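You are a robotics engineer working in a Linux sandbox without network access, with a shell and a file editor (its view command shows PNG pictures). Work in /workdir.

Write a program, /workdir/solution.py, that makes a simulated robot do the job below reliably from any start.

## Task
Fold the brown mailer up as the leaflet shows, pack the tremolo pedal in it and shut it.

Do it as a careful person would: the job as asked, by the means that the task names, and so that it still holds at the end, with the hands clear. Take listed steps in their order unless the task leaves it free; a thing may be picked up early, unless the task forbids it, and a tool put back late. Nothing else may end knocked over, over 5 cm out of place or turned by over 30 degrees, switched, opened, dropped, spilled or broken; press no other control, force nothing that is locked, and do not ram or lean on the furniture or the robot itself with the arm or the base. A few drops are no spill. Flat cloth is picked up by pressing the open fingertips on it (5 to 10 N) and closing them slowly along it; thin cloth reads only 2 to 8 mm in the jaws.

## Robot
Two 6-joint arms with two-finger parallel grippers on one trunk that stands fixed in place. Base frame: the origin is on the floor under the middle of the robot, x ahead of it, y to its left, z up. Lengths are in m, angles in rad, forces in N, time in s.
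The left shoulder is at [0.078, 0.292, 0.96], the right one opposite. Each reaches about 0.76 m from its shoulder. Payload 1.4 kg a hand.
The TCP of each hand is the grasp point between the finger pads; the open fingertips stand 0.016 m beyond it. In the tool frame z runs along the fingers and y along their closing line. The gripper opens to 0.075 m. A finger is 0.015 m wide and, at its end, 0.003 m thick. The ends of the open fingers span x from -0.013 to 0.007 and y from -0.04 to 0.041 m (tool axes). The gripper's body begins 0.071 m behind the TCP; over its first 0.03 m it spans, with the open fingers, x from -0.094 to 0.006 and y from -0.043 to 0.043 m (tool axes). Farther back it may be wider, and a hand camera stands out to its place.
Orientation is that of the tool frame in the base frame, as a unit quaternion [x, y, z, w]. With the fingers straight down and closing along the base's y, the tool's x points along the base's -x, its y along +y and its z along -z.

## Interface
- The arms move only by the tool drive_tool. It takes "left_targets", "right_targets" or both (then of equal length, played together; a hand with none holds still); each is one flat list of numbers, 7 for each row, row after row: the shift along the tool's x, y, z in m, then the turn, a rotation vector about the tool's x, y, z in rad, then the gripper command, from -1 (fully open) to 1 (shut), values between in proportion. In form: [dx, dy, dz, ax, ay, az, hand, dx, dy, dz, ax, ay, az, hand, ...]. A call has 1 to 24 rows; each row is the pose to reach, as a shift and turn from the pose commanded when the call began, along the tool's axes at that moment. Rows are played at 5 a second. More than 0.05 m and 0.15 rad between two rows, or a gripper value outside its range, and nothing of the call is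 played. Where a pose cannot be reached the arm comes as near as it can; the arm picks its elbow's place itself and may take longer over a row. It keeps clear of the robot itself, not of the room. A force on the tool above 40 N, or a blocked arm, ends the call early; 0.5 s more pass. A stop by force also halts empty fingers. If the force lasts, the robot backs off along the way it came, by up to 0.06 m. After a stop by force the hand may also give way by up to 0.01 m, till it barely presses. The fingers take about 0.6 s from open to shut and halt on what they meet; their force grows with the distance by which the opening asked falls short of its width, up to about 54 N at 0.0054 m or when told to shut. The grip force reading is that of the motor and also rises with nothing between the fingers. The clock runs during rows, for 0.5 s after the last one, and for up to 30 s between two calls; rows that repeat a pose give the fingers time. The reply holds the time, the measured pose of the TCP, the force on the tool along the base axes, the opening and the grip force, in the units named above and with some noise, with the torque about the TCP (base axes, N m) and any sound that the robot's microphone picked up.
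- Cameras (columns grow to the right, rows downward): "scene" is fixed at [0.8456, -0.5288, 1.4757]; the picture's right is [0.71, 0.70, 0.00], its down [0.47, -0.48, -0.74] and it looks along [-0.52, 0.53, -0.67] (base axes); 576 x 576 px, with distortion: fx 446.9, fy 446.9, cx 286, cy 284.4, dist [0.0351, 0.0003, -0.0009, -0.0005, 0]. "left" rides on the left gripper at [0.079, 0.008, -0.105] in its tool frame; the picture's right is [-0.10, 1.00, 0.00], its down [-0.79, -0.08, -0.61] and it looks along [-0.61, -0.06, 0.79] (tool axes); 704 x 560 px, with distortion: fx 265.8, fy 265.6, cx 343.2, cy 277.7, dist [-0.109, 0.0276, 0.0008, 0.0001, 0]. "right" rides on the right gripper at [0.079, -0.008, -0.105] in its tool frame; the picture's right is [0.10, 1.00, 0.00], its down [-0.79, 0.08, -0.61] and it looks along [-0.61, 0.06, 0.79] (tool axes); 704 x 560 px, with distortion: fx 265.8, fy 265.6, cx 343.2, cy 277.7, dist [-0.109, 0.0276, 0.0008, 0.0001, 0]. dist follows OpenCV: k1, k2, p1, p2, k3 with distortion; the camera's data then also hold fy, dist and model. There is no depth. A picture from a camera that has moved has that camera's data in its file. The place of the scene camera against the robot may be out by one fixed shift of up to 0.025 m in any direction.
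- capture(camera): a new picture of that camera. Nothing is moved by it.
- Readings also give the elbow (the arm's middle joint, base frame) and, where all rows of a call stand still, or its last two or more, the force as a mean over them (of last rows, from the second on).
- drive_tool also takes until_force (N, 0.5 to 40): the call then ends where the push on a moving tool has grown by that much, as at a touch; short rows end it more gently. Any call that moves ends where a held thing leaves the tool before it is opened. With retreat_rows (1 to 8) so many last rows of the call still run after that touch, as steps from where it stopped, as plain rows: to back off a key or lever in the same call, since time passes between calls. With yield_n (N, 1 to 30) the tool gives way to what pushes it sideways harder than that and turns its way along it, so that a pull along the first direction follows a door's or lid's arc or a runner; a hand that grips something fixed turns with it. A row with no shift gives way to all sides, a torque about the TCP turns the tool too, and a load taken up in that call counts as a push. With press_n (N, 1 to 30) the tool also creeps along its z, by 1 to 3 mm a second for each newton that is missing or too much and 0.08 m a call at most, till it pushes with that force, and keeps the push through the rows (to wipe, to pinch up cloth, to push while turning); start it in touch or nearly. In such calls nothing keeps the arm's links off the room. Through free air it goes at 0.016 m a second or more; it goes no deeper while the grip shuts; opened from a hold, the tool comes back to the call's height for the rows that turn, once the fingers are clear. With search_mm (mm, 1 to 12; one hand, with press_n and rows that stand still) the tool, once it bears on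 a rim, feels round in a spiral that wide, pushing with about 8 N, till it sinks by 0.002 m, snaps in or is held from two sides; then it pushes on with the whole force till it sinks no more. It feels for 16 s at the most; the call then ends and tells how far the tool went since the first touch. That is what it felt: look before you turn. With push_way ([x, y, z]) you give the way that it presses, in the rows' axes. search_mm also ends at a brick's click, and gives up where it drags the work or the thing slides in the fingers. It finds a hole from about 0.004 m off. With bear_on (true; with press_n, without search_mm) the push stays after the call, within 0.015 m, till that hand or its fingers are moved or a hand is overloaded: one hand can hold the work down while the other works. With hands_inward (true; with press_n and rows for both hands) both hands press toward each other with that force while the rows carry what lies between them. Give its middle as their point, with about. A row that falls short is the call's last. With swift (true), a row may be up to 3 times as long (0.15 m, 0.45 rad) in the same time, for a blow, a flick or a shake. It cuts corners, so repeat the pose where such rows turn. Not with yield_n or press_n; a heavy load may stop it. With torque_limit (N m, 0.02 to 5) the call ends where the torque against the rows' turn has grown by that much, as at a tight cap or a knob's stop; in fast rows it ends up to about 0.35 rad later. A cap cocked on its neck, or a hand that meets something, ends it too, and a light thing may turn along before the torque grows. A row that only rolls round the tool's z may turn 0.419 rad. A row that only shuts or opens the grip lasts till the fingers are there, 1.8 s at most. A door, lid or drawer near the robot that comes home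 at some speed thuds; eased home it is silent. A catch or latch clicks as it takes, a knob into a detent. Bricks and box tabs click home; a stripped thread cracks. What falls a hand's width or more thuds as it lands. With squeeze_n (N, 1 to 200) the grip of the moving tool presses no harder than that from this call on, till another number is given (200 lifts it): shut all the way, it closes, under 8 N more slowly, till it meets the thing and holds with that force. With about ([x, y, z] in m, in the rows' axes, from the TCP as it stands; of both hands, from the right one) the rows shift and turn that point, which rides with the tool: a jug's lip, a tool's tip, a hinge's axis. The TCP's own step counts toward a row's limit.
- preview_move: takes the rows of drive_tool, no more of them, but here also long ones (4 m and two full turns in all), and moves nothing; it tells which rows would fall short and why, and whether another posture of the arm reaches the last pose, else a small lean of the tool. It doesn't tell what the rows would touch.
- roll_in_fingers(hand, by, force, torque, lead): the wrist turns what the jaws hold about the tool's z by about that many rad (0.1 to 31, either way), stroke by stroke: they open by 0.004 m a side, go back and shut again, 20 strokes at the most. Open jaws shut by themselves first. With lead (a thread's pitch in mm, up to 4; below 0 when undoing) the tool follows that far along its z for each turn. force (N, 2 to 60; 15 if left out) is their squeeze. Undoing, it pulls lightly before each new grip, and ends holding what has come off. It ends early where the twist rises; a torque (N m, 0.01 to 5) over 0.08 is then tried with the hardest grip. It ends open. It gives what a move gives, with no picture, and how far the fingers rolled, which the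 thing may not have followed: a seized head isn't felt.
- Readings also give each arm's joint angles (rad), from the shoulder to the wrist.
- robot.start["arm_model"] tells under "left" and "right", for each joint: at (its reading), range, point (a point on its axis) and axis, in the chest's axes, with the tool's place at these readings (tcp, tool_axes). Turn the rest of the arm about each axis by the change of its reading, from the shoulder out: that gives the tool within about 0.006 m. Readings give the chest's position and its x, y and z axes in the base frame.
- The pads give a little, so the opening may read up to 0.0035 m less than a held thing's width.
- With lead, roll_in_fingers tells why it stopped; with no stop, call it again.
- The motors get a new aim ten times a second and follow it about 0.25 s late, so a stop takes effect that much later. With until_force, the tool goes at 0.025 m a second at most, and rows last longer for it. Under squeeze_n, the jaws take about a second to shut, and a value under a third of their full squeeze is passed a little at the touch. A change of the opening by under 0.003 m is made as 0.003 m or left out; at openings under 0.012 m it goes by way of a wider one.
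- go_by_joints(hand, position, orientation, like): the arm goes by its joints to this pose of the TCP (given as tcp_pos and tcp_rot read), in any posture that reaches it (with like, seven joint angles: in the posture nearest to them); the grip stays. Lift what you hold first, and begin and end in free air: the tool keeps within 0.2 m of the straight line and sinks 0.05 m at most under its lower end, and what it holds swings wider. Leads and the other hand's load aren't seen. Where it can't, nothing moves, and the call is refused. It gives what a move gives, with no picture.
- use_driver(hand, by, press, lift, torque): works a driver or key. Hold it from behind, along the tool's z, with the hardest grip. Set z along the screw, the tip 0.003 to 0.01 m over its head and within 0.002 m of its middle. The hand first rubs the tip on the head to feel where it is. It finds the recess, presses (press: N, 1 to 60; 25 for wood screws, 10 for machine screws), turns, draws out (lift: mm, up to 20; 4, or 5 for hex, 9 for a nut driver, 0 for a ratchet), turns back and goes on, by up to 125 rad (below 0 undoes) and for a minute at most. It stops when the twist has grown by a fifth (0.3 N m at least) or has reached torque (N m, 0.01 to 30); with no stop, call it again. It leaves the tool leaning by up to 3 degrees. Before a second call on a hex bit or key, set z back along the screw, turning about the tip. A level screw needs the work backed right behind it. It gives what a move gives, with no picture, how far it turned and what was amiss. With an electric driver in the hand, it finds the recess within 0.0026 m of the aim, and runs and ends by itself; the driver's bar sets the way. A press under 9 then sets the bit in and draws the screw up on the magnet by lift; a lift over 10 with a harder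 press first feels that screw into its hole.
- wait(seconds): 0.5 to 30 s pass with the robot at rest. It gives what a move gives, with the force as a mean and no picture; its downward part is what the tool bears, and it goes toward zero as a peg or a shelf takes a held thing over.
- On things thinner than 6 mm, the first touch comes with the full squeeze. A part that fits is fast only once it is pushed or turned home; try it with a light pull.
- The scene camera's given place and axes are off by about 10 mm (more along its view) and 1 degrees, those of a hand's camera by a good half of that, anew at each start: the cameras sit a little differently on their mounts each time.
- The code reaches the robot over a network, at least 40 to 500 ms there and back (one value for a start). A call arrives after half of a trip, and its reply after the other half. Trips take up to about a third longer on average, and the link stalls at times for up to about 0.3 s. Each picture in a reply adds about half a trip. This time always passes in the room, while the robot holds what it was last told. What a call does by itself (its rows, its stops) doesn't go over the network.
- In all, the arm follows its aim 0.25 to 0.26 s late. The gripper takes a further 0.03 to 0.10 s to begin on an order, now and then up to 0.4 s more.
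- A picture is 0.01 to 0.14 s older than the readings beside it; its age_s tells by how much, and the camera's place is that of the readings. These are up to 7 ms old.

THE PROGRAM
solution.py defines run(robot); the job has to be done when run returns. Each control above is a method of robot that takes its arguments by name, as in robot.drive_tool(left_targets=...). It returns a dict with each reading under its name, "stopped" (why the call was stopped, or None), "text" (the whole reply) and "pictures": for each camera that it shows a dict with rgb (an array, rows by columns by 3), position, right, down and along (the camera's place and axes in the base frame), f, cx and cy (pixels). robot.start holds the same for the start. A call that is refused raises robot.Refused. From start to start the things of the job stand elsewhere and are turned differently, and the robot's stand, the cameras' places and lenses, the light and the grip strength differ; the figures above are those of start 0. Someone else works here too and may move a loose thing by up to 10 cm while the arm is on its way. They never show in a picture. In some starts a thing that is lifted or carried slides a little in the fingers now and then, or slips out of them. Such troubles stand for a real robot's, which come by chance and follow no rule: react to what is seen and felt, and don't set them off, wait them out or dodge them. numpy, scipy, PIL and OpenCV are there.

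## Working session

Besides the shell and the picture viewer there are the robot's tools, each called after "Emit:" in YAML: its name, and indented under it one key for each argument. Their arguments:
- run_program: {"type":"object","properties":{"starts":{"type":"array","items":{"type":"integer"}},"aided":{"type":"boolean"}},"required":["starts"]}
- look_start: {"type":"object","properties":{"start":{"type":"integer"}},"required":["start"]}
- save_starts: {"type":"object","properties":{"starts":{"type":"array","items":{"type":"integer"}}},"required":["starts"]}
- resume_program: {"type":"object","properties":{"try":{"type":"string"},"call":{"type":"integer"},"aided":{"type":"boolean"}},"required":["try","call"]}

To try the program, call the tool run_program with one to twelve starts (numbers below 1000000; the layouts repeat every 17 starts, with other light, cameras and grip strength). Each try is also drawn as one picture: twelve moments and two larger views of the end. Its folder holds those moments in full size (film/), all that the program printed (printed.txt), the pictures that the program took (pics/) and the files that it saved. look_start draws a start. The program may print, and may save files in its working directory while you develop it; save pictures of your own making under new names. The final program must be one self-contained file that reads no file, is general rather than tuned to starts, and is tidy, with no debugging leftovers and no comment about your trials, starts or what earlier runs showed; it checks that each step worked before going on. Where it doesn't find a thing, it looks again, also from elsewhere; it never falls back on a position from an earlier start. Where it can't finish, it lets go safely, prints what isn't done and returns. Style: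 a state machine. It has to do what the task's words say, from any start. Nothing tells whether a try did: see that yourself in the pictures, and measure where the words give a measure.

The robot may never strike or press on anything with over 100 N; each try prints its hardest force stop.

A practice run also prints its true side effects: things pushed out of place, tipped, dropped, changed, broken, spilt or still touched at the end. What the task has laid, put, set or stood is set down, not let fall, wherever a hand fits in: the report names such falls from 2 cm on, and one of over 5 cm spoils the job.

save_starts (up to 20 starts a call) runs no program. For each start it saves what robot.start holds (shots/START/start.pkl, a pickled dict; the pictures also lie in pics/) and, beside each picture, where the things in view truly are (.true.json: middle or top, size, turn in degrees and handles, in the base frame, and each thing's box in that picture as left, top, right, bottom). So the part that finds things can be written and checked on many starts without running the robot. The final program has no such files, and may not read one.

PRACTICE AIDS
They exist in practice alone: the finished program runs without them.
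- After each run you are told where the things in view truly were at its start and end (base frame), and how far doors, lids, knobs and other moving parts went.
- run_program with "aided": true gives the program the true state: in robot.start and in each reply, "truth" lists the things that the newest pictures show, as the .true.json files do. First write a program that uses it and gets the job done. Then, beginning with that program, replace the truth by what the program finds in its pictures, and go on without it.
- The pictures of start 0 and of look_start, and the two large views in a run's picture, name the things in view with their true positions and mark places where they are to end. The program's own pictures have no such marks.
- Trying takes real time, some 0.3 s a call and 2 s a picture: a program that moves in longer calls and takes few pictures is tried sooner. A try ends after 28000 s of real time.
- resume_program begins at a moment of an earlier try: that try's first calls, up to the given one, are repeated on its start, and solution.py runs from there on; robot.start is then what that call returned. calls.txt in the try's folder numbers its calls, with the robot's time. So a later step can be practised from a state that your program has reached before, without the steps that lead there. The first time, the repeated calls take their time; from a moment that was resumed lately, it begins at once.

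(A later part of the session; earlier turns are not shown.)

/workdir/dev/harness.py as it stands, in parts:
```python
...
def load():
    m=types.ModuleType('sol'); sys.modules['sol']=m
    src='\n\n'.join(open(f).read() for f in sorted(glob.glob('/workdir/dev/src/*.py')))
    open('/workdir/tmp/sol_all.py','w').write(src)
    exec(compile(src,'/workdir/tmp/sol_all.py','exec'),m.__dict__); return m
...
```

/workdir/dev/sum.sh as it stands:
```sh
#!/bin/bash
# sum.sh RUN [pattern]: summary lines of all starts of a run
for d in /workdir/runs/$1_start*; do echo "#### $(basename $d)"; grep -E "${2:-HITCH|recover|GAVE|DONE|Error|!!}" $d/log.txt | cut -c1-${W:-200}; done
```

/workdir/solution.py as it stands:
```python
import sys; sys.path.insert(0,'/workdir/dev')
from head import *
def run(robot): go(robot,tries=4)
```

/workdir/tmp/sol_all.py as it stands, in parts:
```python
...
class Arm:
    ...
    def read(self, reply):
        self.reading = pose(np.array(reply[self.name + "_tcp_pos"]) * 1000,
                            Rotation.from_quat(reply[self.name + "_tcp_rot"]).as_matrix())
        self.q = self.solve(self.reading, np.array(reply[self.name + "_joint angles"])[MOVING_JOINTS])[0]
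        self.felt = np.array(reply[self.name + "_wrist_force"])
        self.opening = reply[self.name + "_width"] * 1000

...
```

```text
truly, parts that move: brown mailer back wall turns from 90 (shut) to 0 (open) degrees: -0 at the start, -0 to 149.5 on the way, 91.3 at the end; brown mailer left back ear turns from 90 (shut) to 0 (open) degrees: 0 at the start, -38.9 to 168.4 on the way, 89.4 at the end; brown mailer lid turns from 90 (shut) to 0 (open) degrees: -0 at the start, -8.1 to 91.5 on the way, 91.2 at the end; brown mailer left lid wing turns from 90 (shut) to 0 (open) degrees: 0 at the start, -9.1 to 137.5 on the way, 90.5 at the end; brown mailer left outer wall turns from 90 (shut) to 0 (open) degrees: -0 at the start, -0.1 to 90.5 on the way, 89.6 at the end; brown mailer left wall top turns from 90 (shut) to 0 (open) degrees: -0 at the start, -0.4 to 98.9 on the way, 82.3 at the end; brown mailer right back ear turns from 90 (shut) to 0 (open) degrees: 0 at the start, -38.9 to 165 on the way, 89.4 at the end; brown mailer left inner wall turns from 90 (shut) to 0 (open) degrees: -0 at the start, -0.2 to 99.9 on the way, 96.9 at the end

start 79: the program ran to its end; ended at 786 s after 362 calls; force stops 0; side effects: none; picture: runs/097_start79/film.png
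truly, at the start (base frame, m): brown mailer middle [0.332, 0.119, 0.741], turned -58.0 degrees; tremolo pedal middle [0.581, -0.078, 0.756], turned -48.0 degrees; brown mailer inside top [0.335, 0.121, 0.743], turned -58.0 degrees; brown mailer left outer wall middle [0.273, 0.214, 0.741], turned to -0.0 degrees (shut 90.0, open 0.0); brown mailer left front ear middle [0.216, 0.164, 0.741], turned to -0.0 degrees (shut 90.0, open 0.0); brown mailer left wall top middle [0.255, 0.242, 0.741], turned to -0.0 degrees (shut 90.0, open 0.0); brown mailer left back ear middle [0.342, 0.243, 0.741], turned to 0.0 degrees (shut 90.0, open 0.0); brown mailer front wall middle [0.268, 0.079, 0.741], turned to 0.0 degrees (shut 90.0, open 0.0); brown mailer left inner wall middle [0.239, 0.268, 0.741], turned to -0.0 degrees (shut 90.0, open 0.0); brown mailer back wall middle [0.396, 0.159, 0.741], turned to -0.0 degrees (shut 90.0, open 0.0); brown mailer left lid wing middle [0.409, 0.276, 0.741], turned to 0.0 degrees (shut 90.0, open 0.0); brown mailer lid middle [0.459, 0.198, 0.741], turned to -0.0 degrees (shut 90.0, open 0.0); brown mailer right front ear middle [0.322, -0.005, 0.741], turned to -0.0 degrees (shut 90.0, open 0.0); brown mailer right outer wall middle [0.392, 0.023, 0.741], turned to -0.0 degrees (shut 90.0, open 0.0); brown mailer right back ear middle [0.448, 0.073, 0.741], turned to 0.0 degrees (shut 90.0, open 0.0); brown mailer right wall top middle [0.409, -0.004, 0.741], turned to -0.0 degrees (shut 90.0, open 0.0)
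truly, at the end (base frame, m): brown mailer left wall top middle [0.437, 0.106, 0.8], turned to 78.7 degrees (shut 90.0, open 0.0); brown mailer right wall top middle [0.432, -0.055, 0.8], turned to 81.8 degrees (shut 90.0, open 0.0); brown mailer left outer wall middle [0.437, 0.109, 0.771], turned to 89.6 degrees (shut 90.0, open 0.0); brown mailer right outer wall middle [0.432, -0.058, 0.771], turned to 89.6 degrees (shut 90.0, open 0.0); brown mailer left inner wall middle [0.437, 0.102, 0.773], turned to 100.5 degrees (shut 90.0, open 0.0); brown mailer right inner wall middle [0.433, -0.051, 0.772], turned to 97.5 degrees (shut 90.0, open 0.0); brown mailer right lid wing middle [0.434, -0.046, 0.776], turned to 90.5 degrees (shut 90.0, open 0.0); brown mailer left front ear middle [0.41, 0.106, 0.769], turned to 89.4 degrees (shut 90.0, open 0.0); brown mailer lid middle [0.435, 0.026, 0.797], turned to 91.5 degrees (shut 90.0, open 0.0); brown mailer back wall middle [0.48, 0.024, 0.771], turned to 91.3 degrees (shut 90.0, open 0.0); brown mailer tuck flap middle [0.391, 0.027, 0.77], turned to 88.1 degrees (shut 90.0, open 0.0); brown mailer front wall middle [0.388, 0.027, 0.77], turned to 89.1 degrees (shut 90.0, open 0.0); mailer leaflet middle [0.527, 0.499, 0.873], turned -38.0 degrees; green mini plug middle [0.726, -0.027, 0.754], turned -45.0 degrees; green mini plug middle [0.751, -0.052, 0.754], turned -45.0 degrees; yellow mini plug middle [0.775, -0.076, 0.754], turned -45.0 degrees
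truly, parts that move: brown mailer left outer wall turns from 90 (shut) to 0 (open) degrees: -0 at the start, -0.2 to 90.3 on the way, 89.6 at the end; brown mailer left front ear turns from 90 (shut) to 0 (open) degrees: -0 at the start, -32.2 to 162.8 on the way, 89.4 at the end; brown mailer left wall top turns from 90 (shut) to 0 (open) degrees: -0 at the start, -0.4 to 83 on the way, 78.7 at the end; brown mailer left back ear turns from 90 (shut) to 0 (open) degrees: 0 at the start, -37.4 to 168 on the way, 89.4 at the end; brown mailer front wall turns from 90 (shut) to 0 (open) degrees: 0 at the start, 0 to 147.9 on the way, 89.1 at the end; brown mailer left inner wall turns from 90 (shut) to 0 (open) degrees: -0 at the start, -0 to 112.3 on the way, 100.5 at the end; brown mailer back wall turns from 90 (shut) to 0 (open) degrees: -0 at the start, -0 to 149.1 on the way, 91.3 at the end; brown mailer left lid wing turns from 90 (shut) to 0 (open) degrees: 0 at the start, -8 to 136.5 on the way, 90.2 at the end
```

```bash
cd /workdir; W=210 dev/sum.sh 097 "HITCH|recover|GAVE|DONE|Error|in box|FAILED"; for d in runs/097*; do echo $(basename $d) $(grep -c click $d/log.txt) $(grep "== lid" $d/log.txt | cut -d' ' -f7-); done
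```

```text
#### 097_start64
   in box False 0.01 true [194.0, -192.0, 16.0] (-77, 0)
   in box True 0.43 true [-1.0, 1.0, 19.0] (-4, 0)
DONE
#### 097_start65
   in box False 0.04 true [205.0, -175.0, 16.0] (147, 0)
   in box True 0.40 true [-2.0, 6.0, 19.0] (176, 0)
DONE
#### 097_start67
!!!! HITCH clear pedal the pedal is not in the hand
== recovered call 31 t=57 wall=246 
   in box False 0.07 true [192.0, -196.0, 16.0] (-77, 0)
!!!! HITCH pack pedal the pedal is not in the hand
== recovered call 325 t=736 wall=2568 B89 lbe90 lw-3 lo90 lt81 rbe89 li98 lfe90 F90 ro90 ri99 rfe89 rt80
   in box False 0.08 true [108.0, -193.0, 16.0] (-46, 0)
   in box True 0.44 true [-2.0, 4.0, 19.0] (-4, 0)
DONE
#### 097_start70
!!!! HITCH clear pedal the pedal is not in the hand
== recovered call 35 t=64 wall=224 
   in box False 0.11 true [195.0, -191.0, 16.0] (103, 0)
   in box True 0.46 true [-3.0, -3.0, 19.0] (177, 0)
DONE
#### 097_start71
   in box False 0.03 true [191.0, -201.0, 16.0] (101, 0)
   in box True 0.44 true [-1.0, 0.0, 19.0] (178, 0)
DONE
#### 097_start72
   in box False 0.01 true [180.0, -198.0, 16.0] (116, 0)
   in box True 0.50 true [-2.0, 1.0, 19.0] (177, 0)
DONE
#### 097_start73
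   in box False 0.08 true [194.0, -186.0, 16.0] (102, 0)
   in box True 0.33 true [-2.0, 0.0, 19.0] (178, 0)
DONE
#### 097_start74
!!!! HITCH place blank stopped in row 2 (left hand): the force on the tool passed its limit at 40 N (the readings are from after the stop); the commanded pose is now the measured one
== recovered call 48 t=87 wall=356 
   in box False 0.04 true [207.0, -154.0, 16.0] (104, 0)
   in box True 0.34 true [-1.0, -1.0, 19.0] (176, 0)
DONE
#### 097_start75
   in box False 0.05 true [199.0, -197.0, 16.0] (102, 0)
   in box True 0.43 true [-1.0, 5.0, 19.0] (176, 0)
DONE
#### 097_start77
   in box False 0.00 true [190.0, -201.0, 16.0] (-79, 0)
   in box True 0.44 true [-1.0, 1.0, 19.0] (-5, 0)
DONE
#### 097_start78
!!!! HITCH place blank the blank would not slide into place
== recovered call 182 t=328 wall=1152 
   in box False 0.03 true [193.0, -195.0, 16.0] (-78, 0)
   in box True 0.44 true [-2.0, -1.0, 19.0] (-7, 0)
DONE
#### 097_start79
   in box False 0.07 true [193.0, -199.0, 16.0] (100, 0)
   in box True 0.44 true [-1.0, 2.0, 19.0] (174, 0)
DONE
097_start64 2 lbe89 lo90 lt81 B91 li98 lfe89 lw90 F89 L91 rbe89 ro90 T88 rfe89 ri98 rt82 rw91
097_start65 2 rfe89 lo90 lt82 li98 lbe89 F89 lfe89 ro90 B91 lw90 rt82 ri97 L92 T88 rbe89 rw90
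097_start67 2 B91 lbe89 lw90 L91 lo90 T88 lt80 rw90 rbe89 li99 lfe89 F89 ro90 ri99 rfe89 rt80
097_start70 2 F89 lfe89 rfe89 lo90 ro90 lt81 rt84 B91 rw90 li98 rbe89 lbe89 ri96 L91 T88 lw90
097_start71 2 L92 B91 T88 lw90 rw90 lbe89 rbe89 lo90 ro90 lt81 rt84 li98 F89 ri95 rfe89 lfe89
097_start72 2 rfe89 lt83 ri99 rt81 lo90 li97 ro90 lbe89 F89 lfe89 lw90 B91 rbe89 T88 L92 rw90
097_start73 2 F89 lfe89 rfe89 lo90 ro90 lt84 B91 rt83 li96 lbe89 ri97 rbe89 rw90 L91 lw90 T88
097_start74 2 lfe89 F89 lo90 lt83 li96 lbe89 B91 rfe89 ro90 lw90 rbe89 L92 ri96 rt84 rw90 T88
097_start75 2 rfe89 ro90 rt84 ri96 F89 rbe89 lbe89 lo90 lt81 li98 lw90 B91 lfe89 L92 T88 rw90
097_start77 2 lbe89 lo90 lt82 lw90 li97 B91 L91 lfe89 F89 T88 rbe89 rw90 ro90 rfe89 ri97 rt82
097_start78 2 B91 lbe89 L91 lw90 lo90 lt82 rbe89 li97 F89 T88 lfe89 rw90 ro90 rfe89 ri95 rt84
097_start79 2 lo90 lfe89 lt79 lbe89 F89 li100 B91 lw90 L92 rfe89 ro90 rbe89 rt82 ri98 T88 rw90
```

```bash
cd /workdir; grep -B14 -A6 "HITCH clear" runs/097_start67/log.txt | cut -c1-170; echo; grep -B9 -A14 "HITCH pack" runs/097_start67/log.txt | cut -c1-170; echo; grep -B10 -A7 "HITCH clear" runs/097_start70/log.txt | cut -c1-170
```

```text
5 take_view: R[-52,-130,99] F[1,1,0] w0 L[-51,130,99] F[0,0,0] w0 box[-7,11,-1,0,0] 
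8 take_view: R[-22,-140,108] F[0,0,0] w0 L[-21,141,110] F[2,-1,0] w0 box[10,2,0,0,0] 
11 take_view: R[30,-140,109] F[-2,0,1] w0 L[31,141,110] F[-2,-1,1] w0 box[-16,-17,0,0,0] 
   calib n8 misfit 1.1 max 1.7 gauge [-10.2, 1.4, 0.4] at [266.0, 77.0, 62.0] 2s
== survey call 14 t=27 wall=125 
15 find_pedal: R[500,-140,188] F[0,0,-1] w0 
   pedal True true [0.587, -0.072, 0.756] -152.0 tilt 0 err [0.0, -4.4, 0.8]
   grasp -61 (32, 0)
17 take_pedal: R[0,-41,90] F[0,0,0] w72 
   pedal True true [0.587, -0.072, 0.756] -152.0 tilt 0 err [1.9, -4.6, -0.0]
19 take_pedal: R[0,-28,64] F[0,-3,1] w72 
20 take_pedal: R[-1,-3,19] F[0,-2,0] w72 
21 take_pedal: R[0,-2,19] F[0,0,0] w0 
22 carry: R[1,2,37] F[1,0,0] w0 
!!!! HITCH clear pedal the pedal is not in the hand
23 withdraw: R[169,-149,34] F[2,0,-1] w0 
24 withdraw: R[97,-175,113] F[2,1,0] w0 
25 withdraw: L[20,-145,111] F[0,0,0] w0 
26 withdraw: L[18,-174,113] F[-1,0,-1] w0 
27 rest: L[-2,-174,115] F[1,0,0] w0 R[0,174,115] F[1,0,0] w0 
28 take_view: L[-2,-174,115] F[1,0,0] w0 R[0,174,115] F[1,-1,0] w0 

   grasp -78 (32, 0)
307 take_pedal: R[0,-40,91] F[-1,-1,0] w72 
   pedal True true [0.62, -0.179, 0.756] -168.0 tilt 0 err [-4.2, -1.8, -0.5]
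309 take_pedal: R[0,-28,65] F[1,-2,0] w72 
310 take_pedal: R[0,-1,19] F[0,-2,1] w72 
311 take_pedal: g59 R[0,0,20] F[-1,-1,0] w43 
312 carry: g59 R[0,0,34] F[0,2,-3] w43 
   !! stopped in row 9 (right hand): the held thing left the tool; the commanded pose is now the measured one
314 carry: R[-4,-190,41] F[1,0,0] w0 
!!!! HITCH pack pedal the pedal is not in the hand
315 withdraw: R[-5,-190,41] F[1,1,1] w0 
316 withdraw: R[-5,-217,114] F[-1,0,0] w0 
317 withdraw: L[-1,-175,115] F[0,0,0] w26 
318 withdraw: L[-1,-175,115] F[1,1,0] w26 
319 rest: L[0,-175,115] F[-1,0,0] w26 R[1,174,116] F[-2,0,0] w0 
322 take_view: L[-1,-175,115] F[-1,1,0] w0 R[1,175,116] F[-1,-1,1] w0 
   look#23 424 0.95 err [0.5, -0.2, -0.3] lt85/81 li95/98 ri95/99 rt85/80 1.1s
== recovered call 325 t=736 wall=2568 B89 lbe90 lw-3 lo90 lt81 rbe89 li98 lfe90 F90 ro90 ri99 rfe89 rt80
326 pedal_in_b: R[-14,-76,135] F[1,0,0] w0 
328 pedal_in_b: R[-21,-171,118] F[1,0,0] w0 
   in box False 0.08 true [108.0, -193.0, 16.0] (-46, 0)
329 find_pedal: R[501,-140,191] F[-2,-1,0] w0 
   pedal True true [0.536, -0.175, 0.756] -137.0 tilt 0 err [-4.7, -4.2, -0.2]
   grasp -47 (32, 0)

16 find_pedal: R[501,-140,189] F[-2,-1,0] w0 
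   pedal True true [0.457, -0.13, 0.756] 81.0 tilt 0 err [-0.6, -1.7, -0.3]
   grasp -10 (32, 0)
18 take_pedal: R[1,-39,90] F[0,-1,0] w72 
   pedal True true [0.457, -0.13, 0.756] 81.0 tilt 0 err [-2.2, 0.7, -0.5]
20 take_pedal: R[0,-25,64] F[0,-1,1] w72 
21 take_pedal: R[-2,2,19] F[-1,-1,1] w72 
22 take_pedal: g58 R[-1,1,18] F[-1,0,2] w44 
   !! stopped in row 2 (right hand): the held thing left the tool; the commanded pose is now the measured one
24 carry: R[0,2,38] F[0,-1,0] w0 
!!!! HITCH clear pedal the pedal is not in the hand
25 withdraw: R[48,-199,37] F[0,0,-1] w0 
26 withdraw: R[41,-228,113] F[1,1,0] w0 
27 withdraw: L[46,-132,105] F[0,1,0] w0 
28 withdraw: L[45,-174,114] F[2,0,0] w0 
29 rest: L[2,-175,114] F[0,-1,-1] w0 R[2,175,115] F[-1,0,0] w0 
32 take_view: L[1,-175,115] F[1,1,0] w0 R[1,174,115] F[2,0,0] w0 
   look#0 490 0.99 err [-0.7, -0.4, 0.1]  1.1s
```

```bash
cd /workdir; grep -B5 -A3 "HITCH" runs/097_start74/log.txt | cut -c1-200; echo; awk '/== clear pedal/,/== place blank/' runs/097_start78/log.txt | grep -E "look#|HITCH|slide_blan" | cut -c1-150 | awk '/look#/{print prev; print} {prev=$0}' | head -50
```

```text
33 slide_blan: R[450,139,3] F[0,3,14] w0 L[364,331,1] F[0,5,8] w0 box[38,120,16,0,0] 
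34 slide_blan: R[448,120,3] F[1,6,11] w0 L[369,313,1] F[0,4,10] w0 box[36,106,15,0,0] 
35 slide_blan: R[444,99,2] F[2,7,12] w0 L[374,298,2] F[-1,4,8] w0 box[33,92,13,0,0] 
36 slide_blan: R[439,81,2] F[1,6,12] w0 L[380,283,1] F[-4,4,11] w0 box[31,78,12,0,0] 
   !! stopped in row 2 (left hand): the force on the tool passed its limit at 40 N (the readings are from after the stop); the commanded pose is now the measured one
!!!! HITCH place blank stopped in row 2 (left hand): the force on the tool passed its limit at 40 N (the readings are from after the stop); the commanded pose is now the measured one
38 withdraw: L[25,-227,3] F[0,-1,2] w0 box[31,76,11,0,0] 
39 withdraw: L[27,-234,113] F[0,1,-1] w0 box[31,76,11,0,0] 
40 withdraw: R[57,23,7] F[0,0,3] w0 box[31,76,11,0,0] 


   look#0 245 0.97 err [-0.2, 0.4, 0.1]  1.2s
42 slide_blan: R[443,13,73] F[0,0,0] w0 L[425,215,72] F[0,1,0] w0 box[1,2,13,0,1] 
   look#1 448 0.99 err [0.2, -0.4, -0.2]  1.0s
54 slide_blan: R[449,-15,70] F[2,1,-1] w0 L[470,190,69] F[0,0,-1] w0 box[-2,2,10,0,1] 
   look#2 506 0.99 err [0.1, -0.2, -0.6]  1.1s
67 slide_blan: R[434,-53,71] F[0,0,-1] w0 L[391,219,73] F[0,1,0] w0 box[-37,-15,28,0,1] 
   look#3 493 0.99 err [-0.6, 0.4, -0.8]  1.3s
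80 slide_blan: R[433,-54,71] F[0,0,0] w0 L[394,221,73] F[0,0,-1] w0 box[-39,-19,24,0,1] 
   look#4 503 0.99 err [0.1, -0.9, 0.2]  1.6s
93 slide_blan: R[432,-52,70] F[0,0,0] w0 L[394,220,72] F[-1,0,0] w0 box[-37,-18,23,0,1] 
   look#5 505 0.99 err [0.5, -0.1, -0.2]  1.3s
106 slide_blan: R[433,-53,70] F[0,-1,-2] w0 L[393,219,73] F[0,1,-2] w0 box[-37,-17,23,0,1] 
   look#6 504 0.99 err [-0.1, -1.0, -0.3]  1.1s
119 slide_blan: R[434,-54,70] F[2,1,0] w0 L[394,220,74] F[1,1,-1] w0 box[-36,-17,22,0,1] 
   look#7 503 0.99 err [0.4, -0.3, 0.1]  1.7s
132 slide_blan: R[433,-54,70] F[1,0,-1] w0 L[394,217,72] F[1,-1,0] w0 box[-36,-17,22,0,1] 
   look#8 507 0.99 err [0.1, -0.2, -0.1]  1.0s
145 slide_blan: R[434,-52,71] F[0,0,-1] w0 L[392,218,72] F[0,-1,-1] w0 box[-35,-16,22,0,1] 
   look#9 508 1.00 err [-0.7, -0.4, -0.5]  1.0s
158 slide_blan: R[434,-54,70] F[0,-1,-1] w0 L[393,221,73] F[1,0,-2] w0 box[-30,-14,19,0,1] 
   look#10 517 0.99 err [-0.2, -0.5, -0.0]  1.2s
170 slide_blan: R[433,-53,70] F[0,0,-1] w0 L[392,220,72] F[0,0,0] w0 box[-29,-13,18,0,1] 
   look#11 527 0.99 err [0.2, -0.6, 0.0]  1.1s
!!!! HITCH place blank the blank would not slide into place
   look#12 536 1.00 err [-0.5, 0.1, 0.1]  0.9s
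   look#12 536 1.00 err [-0.5, 0.1, 0.1]  0.9s
   look#13 538 1.00 err [-0.5, 0.0, 0.1]  0.8s
193 slide_blan: R[434,-53,70] F[1,1,0] w0 L[395,220,71] F[0,0,-1] w0 box[-24,-10,15,0,1] 
   look#14 545 1.00 err [0.1, -0.6, 0.1]  1.3s
204 slide_blan: R[433,-53,74] F[0,0,-1] w0 L[393,217,73] F[0,0,-1] w0 box[-15,-6,10,0,1] 
   look#15 542 1.00 err [0.2, -0.2, 0.3]  1.4s
214 slide_blan: R[446,-99,69] F[1,1,0] w0 L[393,219,72] F[0,0,-1] w0 box[-4,-2,5,0,1] 
   look#16 532 1.00 err [0.2, -0.4, 0.3]  1.0s
223 slide_blan: R[446,-100,70] F[0,0,-1] w0 L[395,217,72] F[0,1,0] w0 box[2,-1,3,0,1] 
   look#17 525 1.00 err [-0.8, -0.1, -0.2]  1.1s
```

```bash
cd /workdir; awk '/look#1 /,/look#4 /' runs/097_start78/log.txt | cut -c1-120; grep calib runs/097_start78/log.txt; python3 - <<'E'
import sys; sys.path.insert(0,'/workdir/dev')
from harness import *
LL=pickle.load(open('/workdir/runs/097_start78/looks.pkl','rb'))
for i,L in enumerate(LL[:19]): print(i,[round(L['truth'][k]) for k in('x','y','turn')],end='; ')
E
```

```text
   look#1 448 0.99 err [0.2, -0.4, -0.2]  1.0s
46 slide_blan: R[456,33,48] F[-1,0,0] w0 L[394,229,48] F[1,0,0] w0 box[-12,22,23,0,1] 
47 slide_blan: R[453,31,3] F[-2,-2,14] w0 L[393,229,2] F[-2,0,7] w0 box[-12,22,23,0,0] 
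48 slide_blan: R[453,27,3] F[0,3,14] w0 L[396,226,2] F[-6,1,7] w0 box[-12,22,23,0,0] 
49 slide_blan: R[455,14,3] F[-1,4,10] w0 L[434,213,3] F[-4,1,7] w0 box[-6,15,18,0,0] 
50 slide_blan: R[455,2,2] F[1,4,11] w0 L[451,202,2] F[-7,3,9] w0 box[-3,9,14,0,0] 
51 slide_blan: R[453,-15,2] F[0,7,11] w0 L[471,189,2] F[-6,3,10] w0 box[-2,2,10,0,0] 
52 slide_blan: R[453,-15,2] F[0,6,12] w0 L[471,189,2] F[-3,2,12] w0 box[-2,2,10,0,0] 
53 slide_blan: R[452,-15,1] F[2,5,13] w0 L[471,189,2] F[-4,1,13] w0 box[-2,2,10,0,0] 
54 slide_blan: R[449,-15,70] F[2,1,-1] w0 L[470,190,69] F[0,0,-1] w0 box[-2,2,10,0,1] 
55 rest: R[0,-173,115] F[0,0,0] w0 L[0,176,115] F[1,0,-1] w0 box[-2,2,10,0,1] 
   look#2 506 0.99 err [0.1, -0.2, -0.6]  1.1s
58 slide_blan: R[460,-2,50] F[2,1,1] w0 L[282,208,49] F[2,-1,0] w0 box[-21,17,32,0,1] 
59 slide_blan: R[457,-4,3] F[-2,-1,14] w0 L[281,208,4] F[0,0,0] w0 box[-21,17,32,0,0] 
60 slide_blan: R[456,-9,2] F[0,3,13] w0 L[311,213,4] F[-1,0,-1] w0 box[-21,17,32,0,1] 
61 slide_blan: R[455,-16,2] F[1,5,10] w0 L[326,219,3] F[-2,0,1] w0 box[-23,12,31,0,0] 
62 slide_blan: R[449,-33,2] F[2,6,11] w0 L[349,221,1] F[0,0,0] w0 box[-27,0,30,0,0] 
63 slide_blan: R[442,-46,1] F[1,6,12] w0 L[370,223,1] F[-1,0,-1] w0 box[-32,-9,29,0,0] 
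64 slide_blan: R[436,-54,0] F[2,6,12] w0 L[391,221,1] F[-1,0,0] w0 box[-36,-14,28,0,0] 
65 slide_blan: R[436,-54,0] F[3,6,13] w0 L[394,221,0] F[-2,-1,0] w0 box[-36,-14,28,0,0] 
66 slide_blan: R[435,-55,0] F[3,3,12] w0 L[394,221,0] F[-1,0,0] w0 box[-36,-14,28,0,0] 
67 slide_blan: R[434,-53,71] F[0,0,-1] w0 L[391,219,73] F[0,1,0] w0 box[-37,-15,28,0,1] 
68 rest: R[0,-173,115] F[-1,0,-1] w0 L[-2,175,114] F[0,0,-1] w0 box[-37,-15,28,0,1] 
   look#3 493 0.99 err [-0.6, 0.4, -0.8]  1.3s
71 slide_blan: R[442,-41,48] F[-1,0,0] w0 L[281,180,50] F[1,0,0] w0 box[-37,-15,28,0,1] 
72 slide_blan: R[442,-40,3] F[2,1,8] w0 L[280,180,3] F[0,0,2] w0 box[-37,-15,28,0,1] 
73 slide_blan: R[442,-44,2] F[2,4,15] w0 L[291,188,2] F[-5,-3,7] w0 box[-36,-14,27,0,1] 
74 slide_blan: R[441,-45,1] F[0,5,15] w0 L[344,201,3] F[-2,0,0] w0 box[-35,-13,26,0,1] 
75 slide_blan: R[441,-46,1] F[1,6,15] w0 L[351,214,0] F[-1,1,0] w0 box[-35,-13,26,0,1] 
76 slide_blan: R[441,-47,1] F[3,8,14] w0 L[354,215,0] F[-4,0,5] w0 box[-35,-13,26,0,1] 
77 slide_blan: R[438,-52,1] F[3,6,15] w0 L[406,221,0] F[-1,-1,0] w0 box[-36,-16,25,0,1] 
78 slide_blan: R[437,-52,1] F[4,6,14] w0 L[402,220,1] F[0,0,0] w0 box[-36,-16,25,0,0] 
79 slide_blan: R[434,-55,1] F[3,5,14] w0 L[398,221,0] F[2,0,3] w0 box[-39,-19,25,0,0] 
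80 slide_blan: R[433,-54,71] F[0,0,0] w0 L[394,221,73] F[0,0,-1] w0 box[-39,-19,24,0,1] 
81 rest: R[0,-173,114] F[1,0,-1] w0 L[0,175,114] F[3,-1,0] w0 box[-39,-19,24,0,1] 
   look#4 503 0.99 err [0.1, -0.9, 0.2]  1.6s
   calib n9 misfit 0.8 max 1.2 gauge [-0.0, 0.3, 0.2] at [306.0, 101.0, 74.0] 2s
   calib n19 misfit 1.4 max 2.5 gauge [-1.6, 1.9, 0.1] at [390.0, 56.0, 12.0] 4s
0 [306, 101, 74]; 1 [347, 80, 54]; 2 [366, 69, 41]; 3 [356, 34, 37]; 4 [354, 30, 33]; 5 [356, 31, 32]; 6 [356, 32, 32]; 7 [357, 32, 31]; 8 [357, 32, 31]; 9 [358, 33, 31]; 10 [362, 37, 28]; 11 [363, 38, 27]; 12 [363, 38, 27]; 13 [363, 38, 27]; 14 [368, 42, 24]; 15 [376, 47, 19]; 16 [386, 53, 14]; 17 [392, 55, 12]; 18 [390, 57, 12]; 
```

```bash
cd /workdir; cat > /tmp/s1.py <<'E'
import sys,re,glob
for d in sorted(glob.glob('/workdir/runs/%s_start*'%sys.argv[1])):
    t=open(d+'/log.txt').read(); L=t.split('\n')
    def st(name,keys):
        m=[l for l in L if l.startswith('== '+name+' call')]
        if not m: return '-'
        return ' '.join(x for x in m[-1].split()[6:] if re.match('(%s)-?\d'%keys,x))
    n=lambda tag:sum(1 for l in L if re.match(r'\d+ '+tag,l))
    errs=[max(abs(float(x)) for x in m.split(',')) for m in re.findall(r'look#\d+ \d+ [\d.]+ err \[(.*?)\]',t)]
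    print(d[-2:],'sl%d'%(n('rest')),'|',st('open way','lw'),'|',st('back wall','B'),'rb%d'%n('raise_back'),'|',st('start front wall','F|B'),'|',st('front wall','F|B'),'|',st('right ears','rfe|rbe|B'),'|',st('right side up','ro|rt|ri'),'|',st('left ears','lfe|lbe'),'|',st('left side up','lo|lt|li'),'| seat%d'%n('seat_side'),'|',st('right wing','lw|rw'),'|',st('tuck','T'),'| err %.1f'%max(errs),'g',re.findall(r'take_pedal: g(\d+)',t)[-1])
E
python3 /tmp/s1.py 097; grep -h "!!" runs/097*/log.txt | grep -v -E "click|HITCH" | cut -c1-130 | sort | uniq -c
```

```text
64 sl8 | lw20 | B89 rb5 | B74 F49 | B72 F89 | B69 rbe95 rfe93 | ro31 ri3 rt46 | lbe169 lfe93 | lo29 lt48 | seat18 | lw90 rw91 | T40 | err 2.9 g 53
65 sl13 | lw21 | B88 rb5 | F50 B73 | F87 B73 | rfe94 B67 rbe98 | ro29 rt48 ri3 | lbe165 lfe93 | lo21 lt30 li35 | seat22 | lw90 rw90 | T40 | err 6.1 g 58
67 sl11 | lw21 | B89 rb5 | B73 F50 | B73 F88 | B69 rbe95 rfe94 | ro28 ri2 rt49 | lbe96 lfe94 | lo24 lt38 li19 | seat14 | lw90 rw90 | T40 | err 3.8 g 59
70 sl12 | lw24 | B87 rb5 | F52 B71 | F87 B72 | rfe93 B67 rbe94 | ro27 rt48 ri3 | lfe94 lbe168 | lo26 lt38 li17 | seat14 | rw90 lw90 | T40 | err 2.9 g 58
71 sl11 | lw27 | B87 rb5 | B73 F50 | B74 F87 | B66 rbe93 rfe94 | ro28 rt48 ri4 | lbe167 lfe94 | lo25 lt36 li22 | seat15 | lw90 rw90 | T40 | err 1.9 g 50
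72 sl9 | lw20 | B88 rb5 | F50 B73 | F87 B72 | rfe93 B68 rbe94 | ri3 rt48 ro28 | lbe96 lfe94 | lt48 lo28 li3 | seat24 | lw90 rw90 | T40 | err 3.1 g 60
73 sl9 | lw24 | B88 rb5 | F51 B72 | F87 B73 | rfe93 B67 rbe95 | ro29 rt49 | lfe94 lbe168 | lo27 lt49 | seat19 | rw90 lw90 | T40 | err 2.4 g 52
74 sl10 | lw20 | B88 rb5 | F50 B72 | F88 B72 | B67 rfe94 rbe95 | ro28 rt49 | lfe93 lbe161 | lo25 lt45 li9 | seat16 | lw90 rw90 | T40 | err 4.2 g 60
75 sl12 | lw22 | B88 rb5 | F50 B72 | F88 B73 | rfe93 rbe93 B68 | ro30 rt48 | lbe168 lfe93 | lo23 lt35 li26 | seat21 | lw90 rw90 | T40 | err 3.4 g 60
77 sl9 | lw22 | B88 rb5 | B72 F50 | B73 F88 | B68 rbe95 rfe93 | ro28 ri3 rt48 | lbe96 lfe94 | lo24 lt36 li20 | seat15 | lw90 rw90 | T39 | err 2.8 g 54
78 sl22 | lw20 | B88 rb5 | B72 F50 | B73 F88 | B68 rbe94 rfe93 | ro28 rt49 | lbe168 lfe94 | lo31 lt48 | seat13 | lw91 rw90 | T41 | err 2.9 g 58
79 sl9 | lw22 | B88 rb5 | F50 B73 | F88 B73 | B68 rfe93 rbe94 | ro30 rt48 | lfe93 lbe168 | lo22 lt33 li32 | seat15 | lw90 rw91 | T39 | err 2.5 g 52
      1    !! stopped in row 1 (left hand): the held thing left the tool; the commanded pose is now the measured one
      2    !! stopped in row 1 (right hand): the held thing left the tool; the commanded pose is now the measured one
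      1    !! stopped in row 2 (left hand): the force on the tool passed its limit at 40 N (the readings are from after the stop); the com
      1    !! stopped in row 2 (right hand): the held thing left the tool; the commanded pose is now the measured one
      4    !! stopped in row 3 (left hand): the held thing left the tool; the commanded pose is now the measured one
      4    !! stopped in row 3 (right hand): the held thing left the tool; the commanded pose is now the measured one
      3    !! stopped in row 4 (left hand): the held thing left the tool; the commanded pose is now the measured one
      4    !! stopped in row 4 (right hand): the held thing left the tool; the commanded pose is now the measured one
      5    !! stopped in row 5 (right hand): the held thing left the tool; the commanded pose is now the measured one
      8    !! stopped in row 7 (right hand): the held thing left the tool; the commanded pose is now the measured one
      2    !! stopped in row 8 (right hand): the held thing left the tool; the commanded pose is now the measured one
      1    !! stopped in row 9 (right hand): the held thing left the tool; the commanded pose is now the measured one/tmp/s1.py:7: SyntaxWarning: invalid escape sequence '\d'
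  return ' '.join(x for x in m[-1].split()[6:] if re.match('(%s)-?\d'%keys,x))
```

```bash
cd /workdir; awk '/== change hands/,/== left side locked/' runs/097_start64/log.txt | grep -E "lbe|==|look#" | cut -c1-150; grep -E "look#" runs/097_start65/log.txt | awk '{ if ($0 ~ /err \[[^]]*[4-9]\.[0-9]/) print }' | cut -c1-160
```

```text
== change hands call 214 t=457 wall=1816 lbe-17 B89 lfe-22 lw20 F91 rbe90 ro90 rfe89 ri98 rt82
   look#16 241 0.91 err [-0.8, -1.2, -0.5] rt85/82 1.1s
   look#17 307 0.90 err [0.1, -0.3, 0.2] lw-6/-3 rt85/82 1.6s
228 fold_ear: L[15,-74,17] F[-1,-1,0] w0 lbe106
229 fold_ear: L[1,-150,58] F[2,1,0] w0 lbe53
232 set_ears: L[3,-70,11] F[0,-12,7] w74 lbe169 B79 lfe163 lw-8 L-5
   look#18 219 0.96 err [1.1, 0.2, 0.4] lbe89/169 B89/88 lfe90/93 rt85/82 1.7s
== left ears call 236 t=516 wall=2031 lbe169 B88 lfe93 lw-3 F90 rbe89 ro90 rfe89 ri98 rt82
238 get_under: L[-11,-213,7] F[-1,-1,0] w40 lbe96
   look#19 255 0.88 err [-0.4, -1.3, 0.4] lbe91/96 lo30/29 lt33/48 li15/1 rt85/82 1.5s
== left side up call 250 t=548 wall=2155 lbe96 lo29 lt48 B89 lfe93 lw-3 F90 rbe89 ro90 rfe89 ri98 rt82
257 roll_side: L[-2,-70,15] F[0,-2,0] w18 box[0,2,0,0,1] lbe90 lt79 li100 lfe89
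== left side locked call 264 t=578 wall=2271 lbe90 lo90 lt80 B89 li99 lfe89 lw-3 F90 rbe89 ro90 rfe89 ri98 rt82
   look#23 184 0.79 err [0.8, 6.1, 0.3] lbe90/165 lfe99/93 B92/88 lw-33/-4 6.8s
```

```bash
cd /workdir; cat runs/*/texts.txt 2>/dev/null | grep -v -E "^(left|right|time|chest|[0-9]+ time)" | sed -E 's/^[0-9]+ //; s/[-0-9.]+/N/g' | cut -c1-190 | sort | uniq -c | sort -rn | head -30
```

```text
   4699 taken
   1093 stops so far: N, the hardest at N N
     85 the right forearm leant on something, up to N N
     79 heard: click
     77 stopped in row N (right hand): the held thing left the tool; the commanded pose is now the measured one
     25 stopped in row N (left hand): the held thing left the tool; the commanded pose is now the measured one
     12 stopped in row N (left hand): the force on the tool passed its limit at N N (the readings are from after the stop); the commanded pose is now the measured one
     11 stopped in row N (right hand): the force on the tool passed its limit at N N (the readings are from after the stop); the commanded pose is now the measured one
      9 stops so far: N
      7 the left forearm leant on something, up to N N
      2 stopped in row N (right hand): the arm was blocked; the commanded pose is now the measured one
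      1 stopped in row N (right hand): the force on the tool changed by as much as was asked; the commanded pose now lies on the row's line, as far along as the tool got
      1 stopped in row N (left hand): the arm was blocked; the commanded pose is now the measured one
```

```bash
cd /workdir; grep -c "leant on" runs/*/texts.txt | grep -v ":0"; grep -h "leant on" runs/09*/texts.txt runs/08*/texts.txt | sort | uniq -c
```

```text
runs/036_start15/texts.txt:6
runs/049_start15/texts.txt:2
runs/050_start15/texts.txt:2
runs/055_start15/texts.txt:2
runs/056_start15/texts.txt:2
runs/064_start15/texts.txt:1
runs/073_start15/texts.txt:2
runs/079_start0/texts.txt:2
runs/079_start3/texts.txt:1
runs/079_start6/texts.txt:2
runs/080_start17/texts.txt:2
runs/080_start18/texts.txt:2
runs/080_start25/texts.txt:1
runs/080_start28/texts.txt:2
runs/080_start31/texts.txt:1
runs/082_start34/texts.txt:2
runs/082_start36/texts.txt:2
runs/082_start37/texts.txt:3
runs/082_start39/texts.txt:2
runs/082_start43/texts.txt:2
runs/082_start44/texts.txt:1
runs/082_start46/texts.txt:2
runs/082_start47/texts.txt:2
runs/082_start48/texts.txt:3
runs/082_start49/texts.txt:2
runs/082_start50/texts.txt:1
runs/083_start41/texts.txt:1
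runs/087_start51/texts.txt:2
runs/087_start54/texts.txt:1
runs/087_start55/texts.txt:2
runs/087_start56/texts.txt:2
runs/087_start58/texts.txt:2
runs/087_start59/texts.txt:2
runs/087_start60/texts.txt:2
runs/087_start62/texts.txt:2
runs/097_start64/texts.txt:2
runs/097_start65/texts.txt:2
runs/097_start67/texts.txt:2
runs/097_start70/texts.txt:2
runs/097_start71/texts.txt:2
runs/097_start72/texts.txt:2
runs/097_start73/texts.txt:2
runs/097_start74/texts.txt:2
runs/097_start75/texts.txt:2
runs/097_start77/texts.txt:2
runs/097_start78/texts.txt:2
runs/097_start79/texts.txt:2
      1 the left forearm leant on something, up to 10 N
      1 the left forearm leant on something, up to 26 N
      1 the left forearm leant on something, up to 4 N
      1 the left forearm leant on something, up to 5 N
      1 the left forearm leant on something, up to 6 N
      1 the left forearm leant on something, up to 7 N
      1 the left forearm leant on something, up to 9 N
      1 the right forearm leant on something, up to 10 N
     10 the right forearm leant on something, up to 5 N
     25 the right forearm leant on something, up to 6 N
     22 the right forearm leant on something, up to 7 N
      3 the right forearm leant on something, up to 8 N
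      2 the right forearm leant on something, up to 9 N
```

```bash
cd /workdir; cat > /tmp/s2.py <<'E'
import sys,re,glob
for d in sorted(glob.glob('/workdir/runs/%s*'%sys.argv[1])):
    n=None; log=open(d+'/log.txt').read().split('\n')
    for l in open(d+'/texts.txt'):
        m=re.match(r'(\d+) ',l)
        if m: n=int(m[1])
        if 'leant' in l:
            k=[x for x in log if re.match(r'\d+ ',x) and int(x.split()[0])>=n]
            print(d[-11:],n,l.strip()[-40:],'|',k[0][:150] if k else '')
E
python3 /tmp/s2.py 097; python3 /tmp/s2.py 087 | grep left; python3 /tmp/s2.py 082 | grep left;  python3 /tmp/s2.py 080 | grep left
```

```text
097_start64 286 ht forearm leant on something, up to 7 N | 286 carry: g53 R[3,3,26] F[-1,0,1] w44 box[-1,1,0,3,3] 
097_start64 287 ht forearm leant on something, up to 6 N | 287 lower_peda: R[-4,-45,98] F[-1,0,0] w51 box[2,-1,2,0,0] 
097_start65 328 ht forearm leant on something, up to 8 N | 328 carry: g58 R[4,4,25] F[-1,-1,0] w44 box[-2,0,0,4,3] 
097_start65 329 ht forearm leant on something, up to 6 N | 329 lower_peda: R[-3,-45,98] F[2,1,0] w50 box[3,-2,2,0,0] 
097_start67 339 ht forearm leant on something, up to 8 N | 339 carry: g59 R[3,3,26] F[-2,-1,1] w43 box[0,0,0,2,2] 
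097_start67 340 ht forearm leant on something, up to 7 N | 340 lower_peda: R[-3,-45,98] F[0,-1,-2] w50 box[3,-4,2,0,0] 
097_start70 343 ht forearm leant on something, up to 6 N | 343 carry: g58 R[2,3,25] F[-1,-1,6] w44 box[3,1,0,0,0] 
097_start70 344 ht forearm leant on something, up to 6 N | 344 lower_peda: R[-3,-47,98] F[1,0,-1] w49 box[3,-2,2,0,0] 
097_start71 325 ht forearm leant on something, up to 5 N | 325 carry: g50 R[1,2,24] F[-1,-1,4] w43 
097_start71 326 ht forearm leant on something, up to 5 N | 326 lower_peda: R[-3,-45,98] F[2,2,1] w51 box[2,0,0,0,0] 
097_start72 295 ht forearm leant on something, up to 7 N | 295 carry: g60 R[5,5,26] F[-1,-1,2] w43 box[2,2,0,1,1] 
097_start72 296 ht forearm leant on something, up to 7 N | 296 lower_peda: R[-3,-45,98] F[0,-1,-1] w51 box[2,-3,2,0,0] 
097_start73 311 ht forearm leant on something, up to 7 N | 311 carry: g52 R[3,4,25] F[-3,-1,2] w43 
097_start73 312 ht forearm leant on something, up to 6 N | 312 lower_peda: R[-2,-44,99] F[1,1,-1] w51 
097_start74 314 ht forearm leant on something, up to 6 N | 314 carry: g60 R[2,4,25] F[-2,-1,1] w44 box[1,1,0,1,2] 
097_start74 315 ht forearm leant on something, up to 6 N | 315 lower_peda: R[-3,-45,97] F[1,0,-1] w50 box[2,0,1,0,0] 
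097_start75 327 ht forearm leant on something, up to 7 N | 327 carry: g60 R[4,4,26] F[-1,-1,0] w44 box[0,2,0,2,2] 
097_start75 328 ht forearm leant on something, up to 6 N | 328 lower_peda: R[-3,-44,97] F[0,1,-1] w51 box[1,-3,2,0,0] 
097_start77 297 ht forearm leant on something, up to 6 N | 297 carry: g54 R[2,3,26] F[-3,-2,2] w43 
097_start77 298 ht forearm leant on something, up to 6 N | 298 lower_peda: R[-3,-45,97] F[0,0,0] w51 box[2,-1,2,0,0] 
097_start78 453 ht forearm leant on something, up to 7 N | 453 carry: g58 R[3,2,25] F[-2,-1,3] w44 
097_start78 454 ht forearm leant on something, up to 7 N | 454 lower_peda: R[-4,-45,98] F[0,0,0] w50 box[2,0,2,0,0] 
097_start79 294 ht forearm leant on something, up to 6 N | 294 carry: g52 R[3,3,26] F[-1,-1,1] w44 box[-1,-1,0,3,3] 
097_start79 295 ht forearm leant on something, up to 6 N | 295 lower_peda: R[-3,-44,97] F[1,0,-1] w51 box[2,-2,2,0,0] 
```

```bash
cd /workdir; cat dev/clear.py; cat /tmp/g1.py; awk '/== free box call/,/== pack pedal/' runs/097_start65/log.txt | cut -c1-140 | tail -14
```

```text
"clearances along a trace: clear.py [run dir] ; or a fake run of solution.py with no argument"
import sys,os; sys.path.insert(0,'/workdir/dev')
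from harness import *
import geo,cv2
from scipy.spatial import ConvexHull,cKDTree
from scipy.spatial.transform import Rotation
def surface(V,d=7):
    H=ConvexHull(V); out=[V]
    for t in H.simplices:
        a,b,c=V[t]; n=int(max(np.linalg.norm(b-a),np.linalg.norm(c-a),np.linalg.norm(c-b))/d)+1
        i,j=np.triu_indices(n+1); out.append(a+np.outer(i/n,b-a)+np.outer((n-j)/n,c-a))
    P=np.vstack(out); _,k=np.unique(np.round(P/(d*.6)),axis=0,return_index=True); return np.vstack([V,P[k]])
HC={}
def cloud(arm,tip,w,q):
    q,miss=arm.solve(tip@S.inverse(S.TIP),q); T,P,A=arm.chain(q); wi=int(round(w/2))*2
    if wi not in HC: HC[wi]={n:surface(v,3.5 if n[0]=='f' else 7) for n,v in geo.hand(wi).items()}
    C={n:S.apply(T,v) for n,v in HC[wi].items()}
    c6=S.apply(T,[-44,0,0]); c5=P[4]+A[4]*((c6-P[4])@A[4]); c4=P[3]+A[3]*((c5-P[3])@A[3]); c3=P[2]+A[2]*((c4-P[2])@A[2])
    for n,a,b,r in (('m6',c6-T[:3,2]*150,c6-T[:3,2]*195,32),('m5',c5-A[4]*20*A[0][2],c5-A[4]*88*A[0][2],30),('m4',c4-A[3]*40,c4+A[3]*40,33),('fore',c4,c3,33)):
        C[n]=np.vstack([geo.cyl(a+(b-a)*t,a+(b-a)*(t+.1),r,16) for t in np.linspace(0,.9,5)]+[[a,b]])
    return C,q,miss
SDF={}
for k,p in S.PANELS.items():
    im=np.ones((900,900),np.uint8); cv2.fillPoly(im,[np.round(p.outline[:,::-1]+400).astype(np.int32)],0); SDF[k]=cv2.distanceTransform(im,cv2.DIST_L2,5)
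def bodydist(V):
    e=np.stack([V[:,0]-150,V[:,2]-850,np.abs(V[:,1])-422],1); c=np.stack([np.hypot(V[:,0]-60,np.abs(V[:,1])-300)-78,V[:,2]-859],1)
    return min((np.linalg.norm(np.maximum(x,0),axis=1)+np.minimum(x.max(1),0)).min() for x in (e,c))-5
def check(arms,trace,card=True,skip=()):
    arms={a.name:a for a in arms.values()}; state=None; cmd={}
    for t in trace:
        if state is None: state={n:(v[2],v[1],v[0]) for n,v in t['now'].items()}
        n=max(len(v) for v in t['rows'].values()); worst={}
        def note(k,v,lim):
            if v<lim and v<worst.get(k,1e9): worst[k]=v
        for i in sorted(set(list(range(0,n,2))+[n-1])):
            C={}
            for h in arms:
                if h in t['rows']:
                    r=t['rows'][h][min(i,len(t['rows'][h])-1)]; state[h]=(r[2],r[1],state[h][2]); cmd[h]=r[0]
                C[h],q,miss=cloud(arms[h],*state[h]); state[h]=(*state[h][:2],q)
                if h not in t['rows']: continue
                m=np.degrees(np.minimum(q-arms[h].limits[:,0],arms[h].limits[:,1]-q)); note('%s j%d'%(h[0],m.argmin()+1),m.min(),8); note(h[0]+' miss',-miss,-1)
                note(h[0]+' elbow',np.degrees(3.05-q[2]),12)
                for p,V in C[h].items():
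                    if not(p[0]=='f' and p[-1]=='0'): note('%s.%s table'%(h[0],p),V[:,2].min()-740,8)
                    note('%s.%s leaflet'%(h[0],p),((790+0.8*(V[:,2]-740)-V[:,0]-V[:,1])/1.62).min(),0)
                    if p!='fore': note('%s.%s body'%(h[0],p),bodydist(V),12)
            names={h:np.concatenate([[p]*len(V) for p,V in C[h].items()]) for h in C}; A={h:np.vstack(list(C[h].values())) for h in C}
            d,k=cKDTree(A['left']).query(A['right'],distance_upper_bound=30); j=d.argmin()
            if d[j]<30: note('L.%s R.%s'%(names['left'][k[j]],names['right'][j]),d[j],12)
            K={h:cloud(arms[h],cmd[h]@S.TIP,state[h][1],state[h][2])[0] for h in arms if h in cmd}
            if len(K)==2:
                N={h:np.concatenate([[p]*len(V) for p,V in K[h].items()]) for h in K}; B={h:np.vstack(list(K[h].values())) for h in K}
                d,k=cKDTree(B['left']).query(B['right'],distance_upper_bound=30); j=d.argmin()
                if d[j]<30: note('cmd L.%s R.%s'%(N['left'][k[j]],N['right'][j]),d[j],15)
            for h in t['rows']:
                for p,V in K[h].items():
                    if p!='fore': note('cmd %s.%s body'%(h[0],p),bodydist(V),8)
                q,miss=arms[h].solve(cmd[h],state[h][2]); m=np.degrees(np.minimum(q-arms[h].limits[:,0],arms[h].limits[:,1]-q)); note('cmd %s j%d'%(h[0],m.argmin()+1),m.min(),4)
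            if card and i==n-1:
                PP=S.panel_poses(t['a1'])
                for h in arms:
                    for k,T in PP.items():
                        V=S.apply(S.inverse(t['box']@T),A[h]); ij=np.clip(np.round(V[:,:2]+400).astype(int),0,899)
                        d=np.hypot(SDF[k][ij[:,0],ij[:,1]],np.maximum(np.abs(V[:,2]-1.35)-1.35,0)); j=d.argmin()
                        if not(k=='base' and names[h][j][0]=='f'): note('%s.%s~%s'%(h[0],names[h][j],SH.get(k,k)),d[j],3)
        if worst: print(t['call'],t['tag'][:10],'; '.join('%s %.0f'%kv for kv in worst.items()))
class Fake:
    def __init__(s,i=15):
        s.start=pickle.load(open(f'/workdir/runs/004_start{i}/log.pkl','rb'))[0] if i in(6,8,15) else pickle.load(open(f'/workdir/shots/{i}/start.pkl','rb'))
        s.r=dict(s.start,text='',stopped=None); s.arms={n:S.Arm(s.start,k) for k,n in S.NAME.items()}
    def put(s,n,T):
        a=s.arms[n]; a.reading=T; a.q=a.solve(T,a.q)[0]
        s.r[n+'_tcp_pos']=T[:3,3]/1000; s.r[n+'_tcp_rot']=Rotation.from_matrix(T[:3,:3]).as_quat(); s.r[n+'_joint angles']=np.insert(a.q,2,0)
    def drive_tool(s,squeeze_n=None,**k):
        for n,a in s.arms.items():
            if n+'_targets' in k:
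                R=np.reshape(k[n+'_targets'],(-1,7)); T0=a.reading; P=np.eye(4)
                for r in R:
                    D=S.pose(r[:3]*1000,S.rotation(r[3:6])); E=S.inverse(P)@D; P=D; s.put(n,T0@D)
                    if np.linalg.norm(E[:3,3])>49 or np.linalg.norm(S.rotation_vector(E[:3,:3]))>0.149: print('LONG ROW',n)
                s.r[n+'_width']=(1-R[-1,6])*0.0375
        s.r['time']+=len(R)*.2+.8; return dict(s.r)
    def go_by_joints(s,**k): return dict(s.r)
    Refused=KeyError
    def wait(s,seconds): s.r['time']+=seconds; return dict(s.r)
    def capture(s,camera): return dict(s.r)
if __name__=='__main__':
    if len(sys.argv)>1:
        d=sys.argv[1] if sys.argv[1]!='last' else max(glob.glob('/workdir/runs/*/'),key=os.path.getmtime)
        check(*pickle.load(open(d+'/trace.pkl','rb')))
    else:
        os.chdir('/workdir/tmp'); ns={}; exec(open('/workdir/solution.py').read(),ns); ns['run'](Fake())
        check(*pickle.load(open('trace.pkl','rb')),card=False)
"margins of the early strokes against the blank's place"
import sys,io,re,contextlib; sys.path.insert(0,'/workdir/dev')
from clear import *
os.chdir('/workdir/tmp')
S.require=lambda *a:None
def margins(place,steps,card=False,keys=r'j\d|body|leaflet|miss|L\.|elbow'):
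    j=make(Fake(15),cls=Dev,cal=None); j.verbose=False; j.look=lambda *a,**k:None
    j.rawbox=j.tbox=j.box=S.flat_pose(*place); j.ttilt=(0,0); j.mailer.update(S.pose_state(j.tbox)); j.tang={}; j.rest()
    for side,name,*ang in steps:
        j.side=side
        if ang: j.mailer.update(ang[0])
        getattr(j,name)()
    b=io.StringIO()
    with contextlib.redirect_stdout(b): check(j.arms,j.trace,card=card)
    W={}
    for l in b.getvalue().split('\n'):
        if not l: continue
        c,tag,rest=l.split(' ',2)
        for it in rest.split('; '):
            k,v=it.rsplit(' ',1)
            if re.search(keys,k): W[tag+':'+k]=min(W.get(tag+':'+k,99),int(v))
    dev=max(np.linalg.norm((r[0]@S.TIP)[:3,3]-r[2][:3,3]) for t in j.trace for rows in t['rows'].values() for r in rows)
    return 'dev%.0f '%dev+'; '.join('%s %d'%kv for kv in W.items())
if __name__=='__main__':
  for place in eval(sys.argv[1]):
    print(place,margins(place,eval(sys.argv[2])))
   pedal True true [0.632, -0.157, 0.756] 57.0 tilt 0 err [2.1, 0.4, 0.4]
322 take_pedal: R[0,-26,67] F[1,1,0] w72 box[-2,0,0,0,0] 
323 take_pedal: R[0,0,21] F[-2,-2,0] w72 box[-2,0,0,0,0] 
324 take_pedal: g58 R[0,-1,18] F[0,1,1] w44 box[-2,0,0,0,0] 
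325 carry: g58 R[0,-1,34] F[-1,-1,-2] w44 box[-2,0,0,0,0] 
326 carry: g58 R[-6,-191,39] F[0,0,-1] w44 box[-2,0,0,0,0] 
327 carry: g58 R[-4,1,105] F[-2,0,-1] w44 box[-2,0,0,0,0] 
328 carry: g58 R[4,4,25] F[-1,-1,0] w44 box[-2,0,0,4,3] 
329 lower_peda: R[-3,-45,98] F[2,1,0] w50 box[3,-2,2,0,0] 
330 pedal_in_b: R[-16,-75,133] F[1,-1,-1] w50 box[3,-2,2,0,0] 
332 pedal_in_b: R[-19,-170,119] F[1,0,0] w50 box[3,-2,2,0,0] 
   in box True 0.40 true [-2.0, 6.0, 19.0] (176, 0)
   look#26 296 0.89 err [0.5, 0.5, -0.1] lt85/82 lw-33/-3 0.6s
== pack pedal call 335 t=737 wall=2450 rfe89 lo90 lt82 li97 lbe89 F90 lfe89 ro90 B89 lw-3 rt82 ri97 rbe90
```

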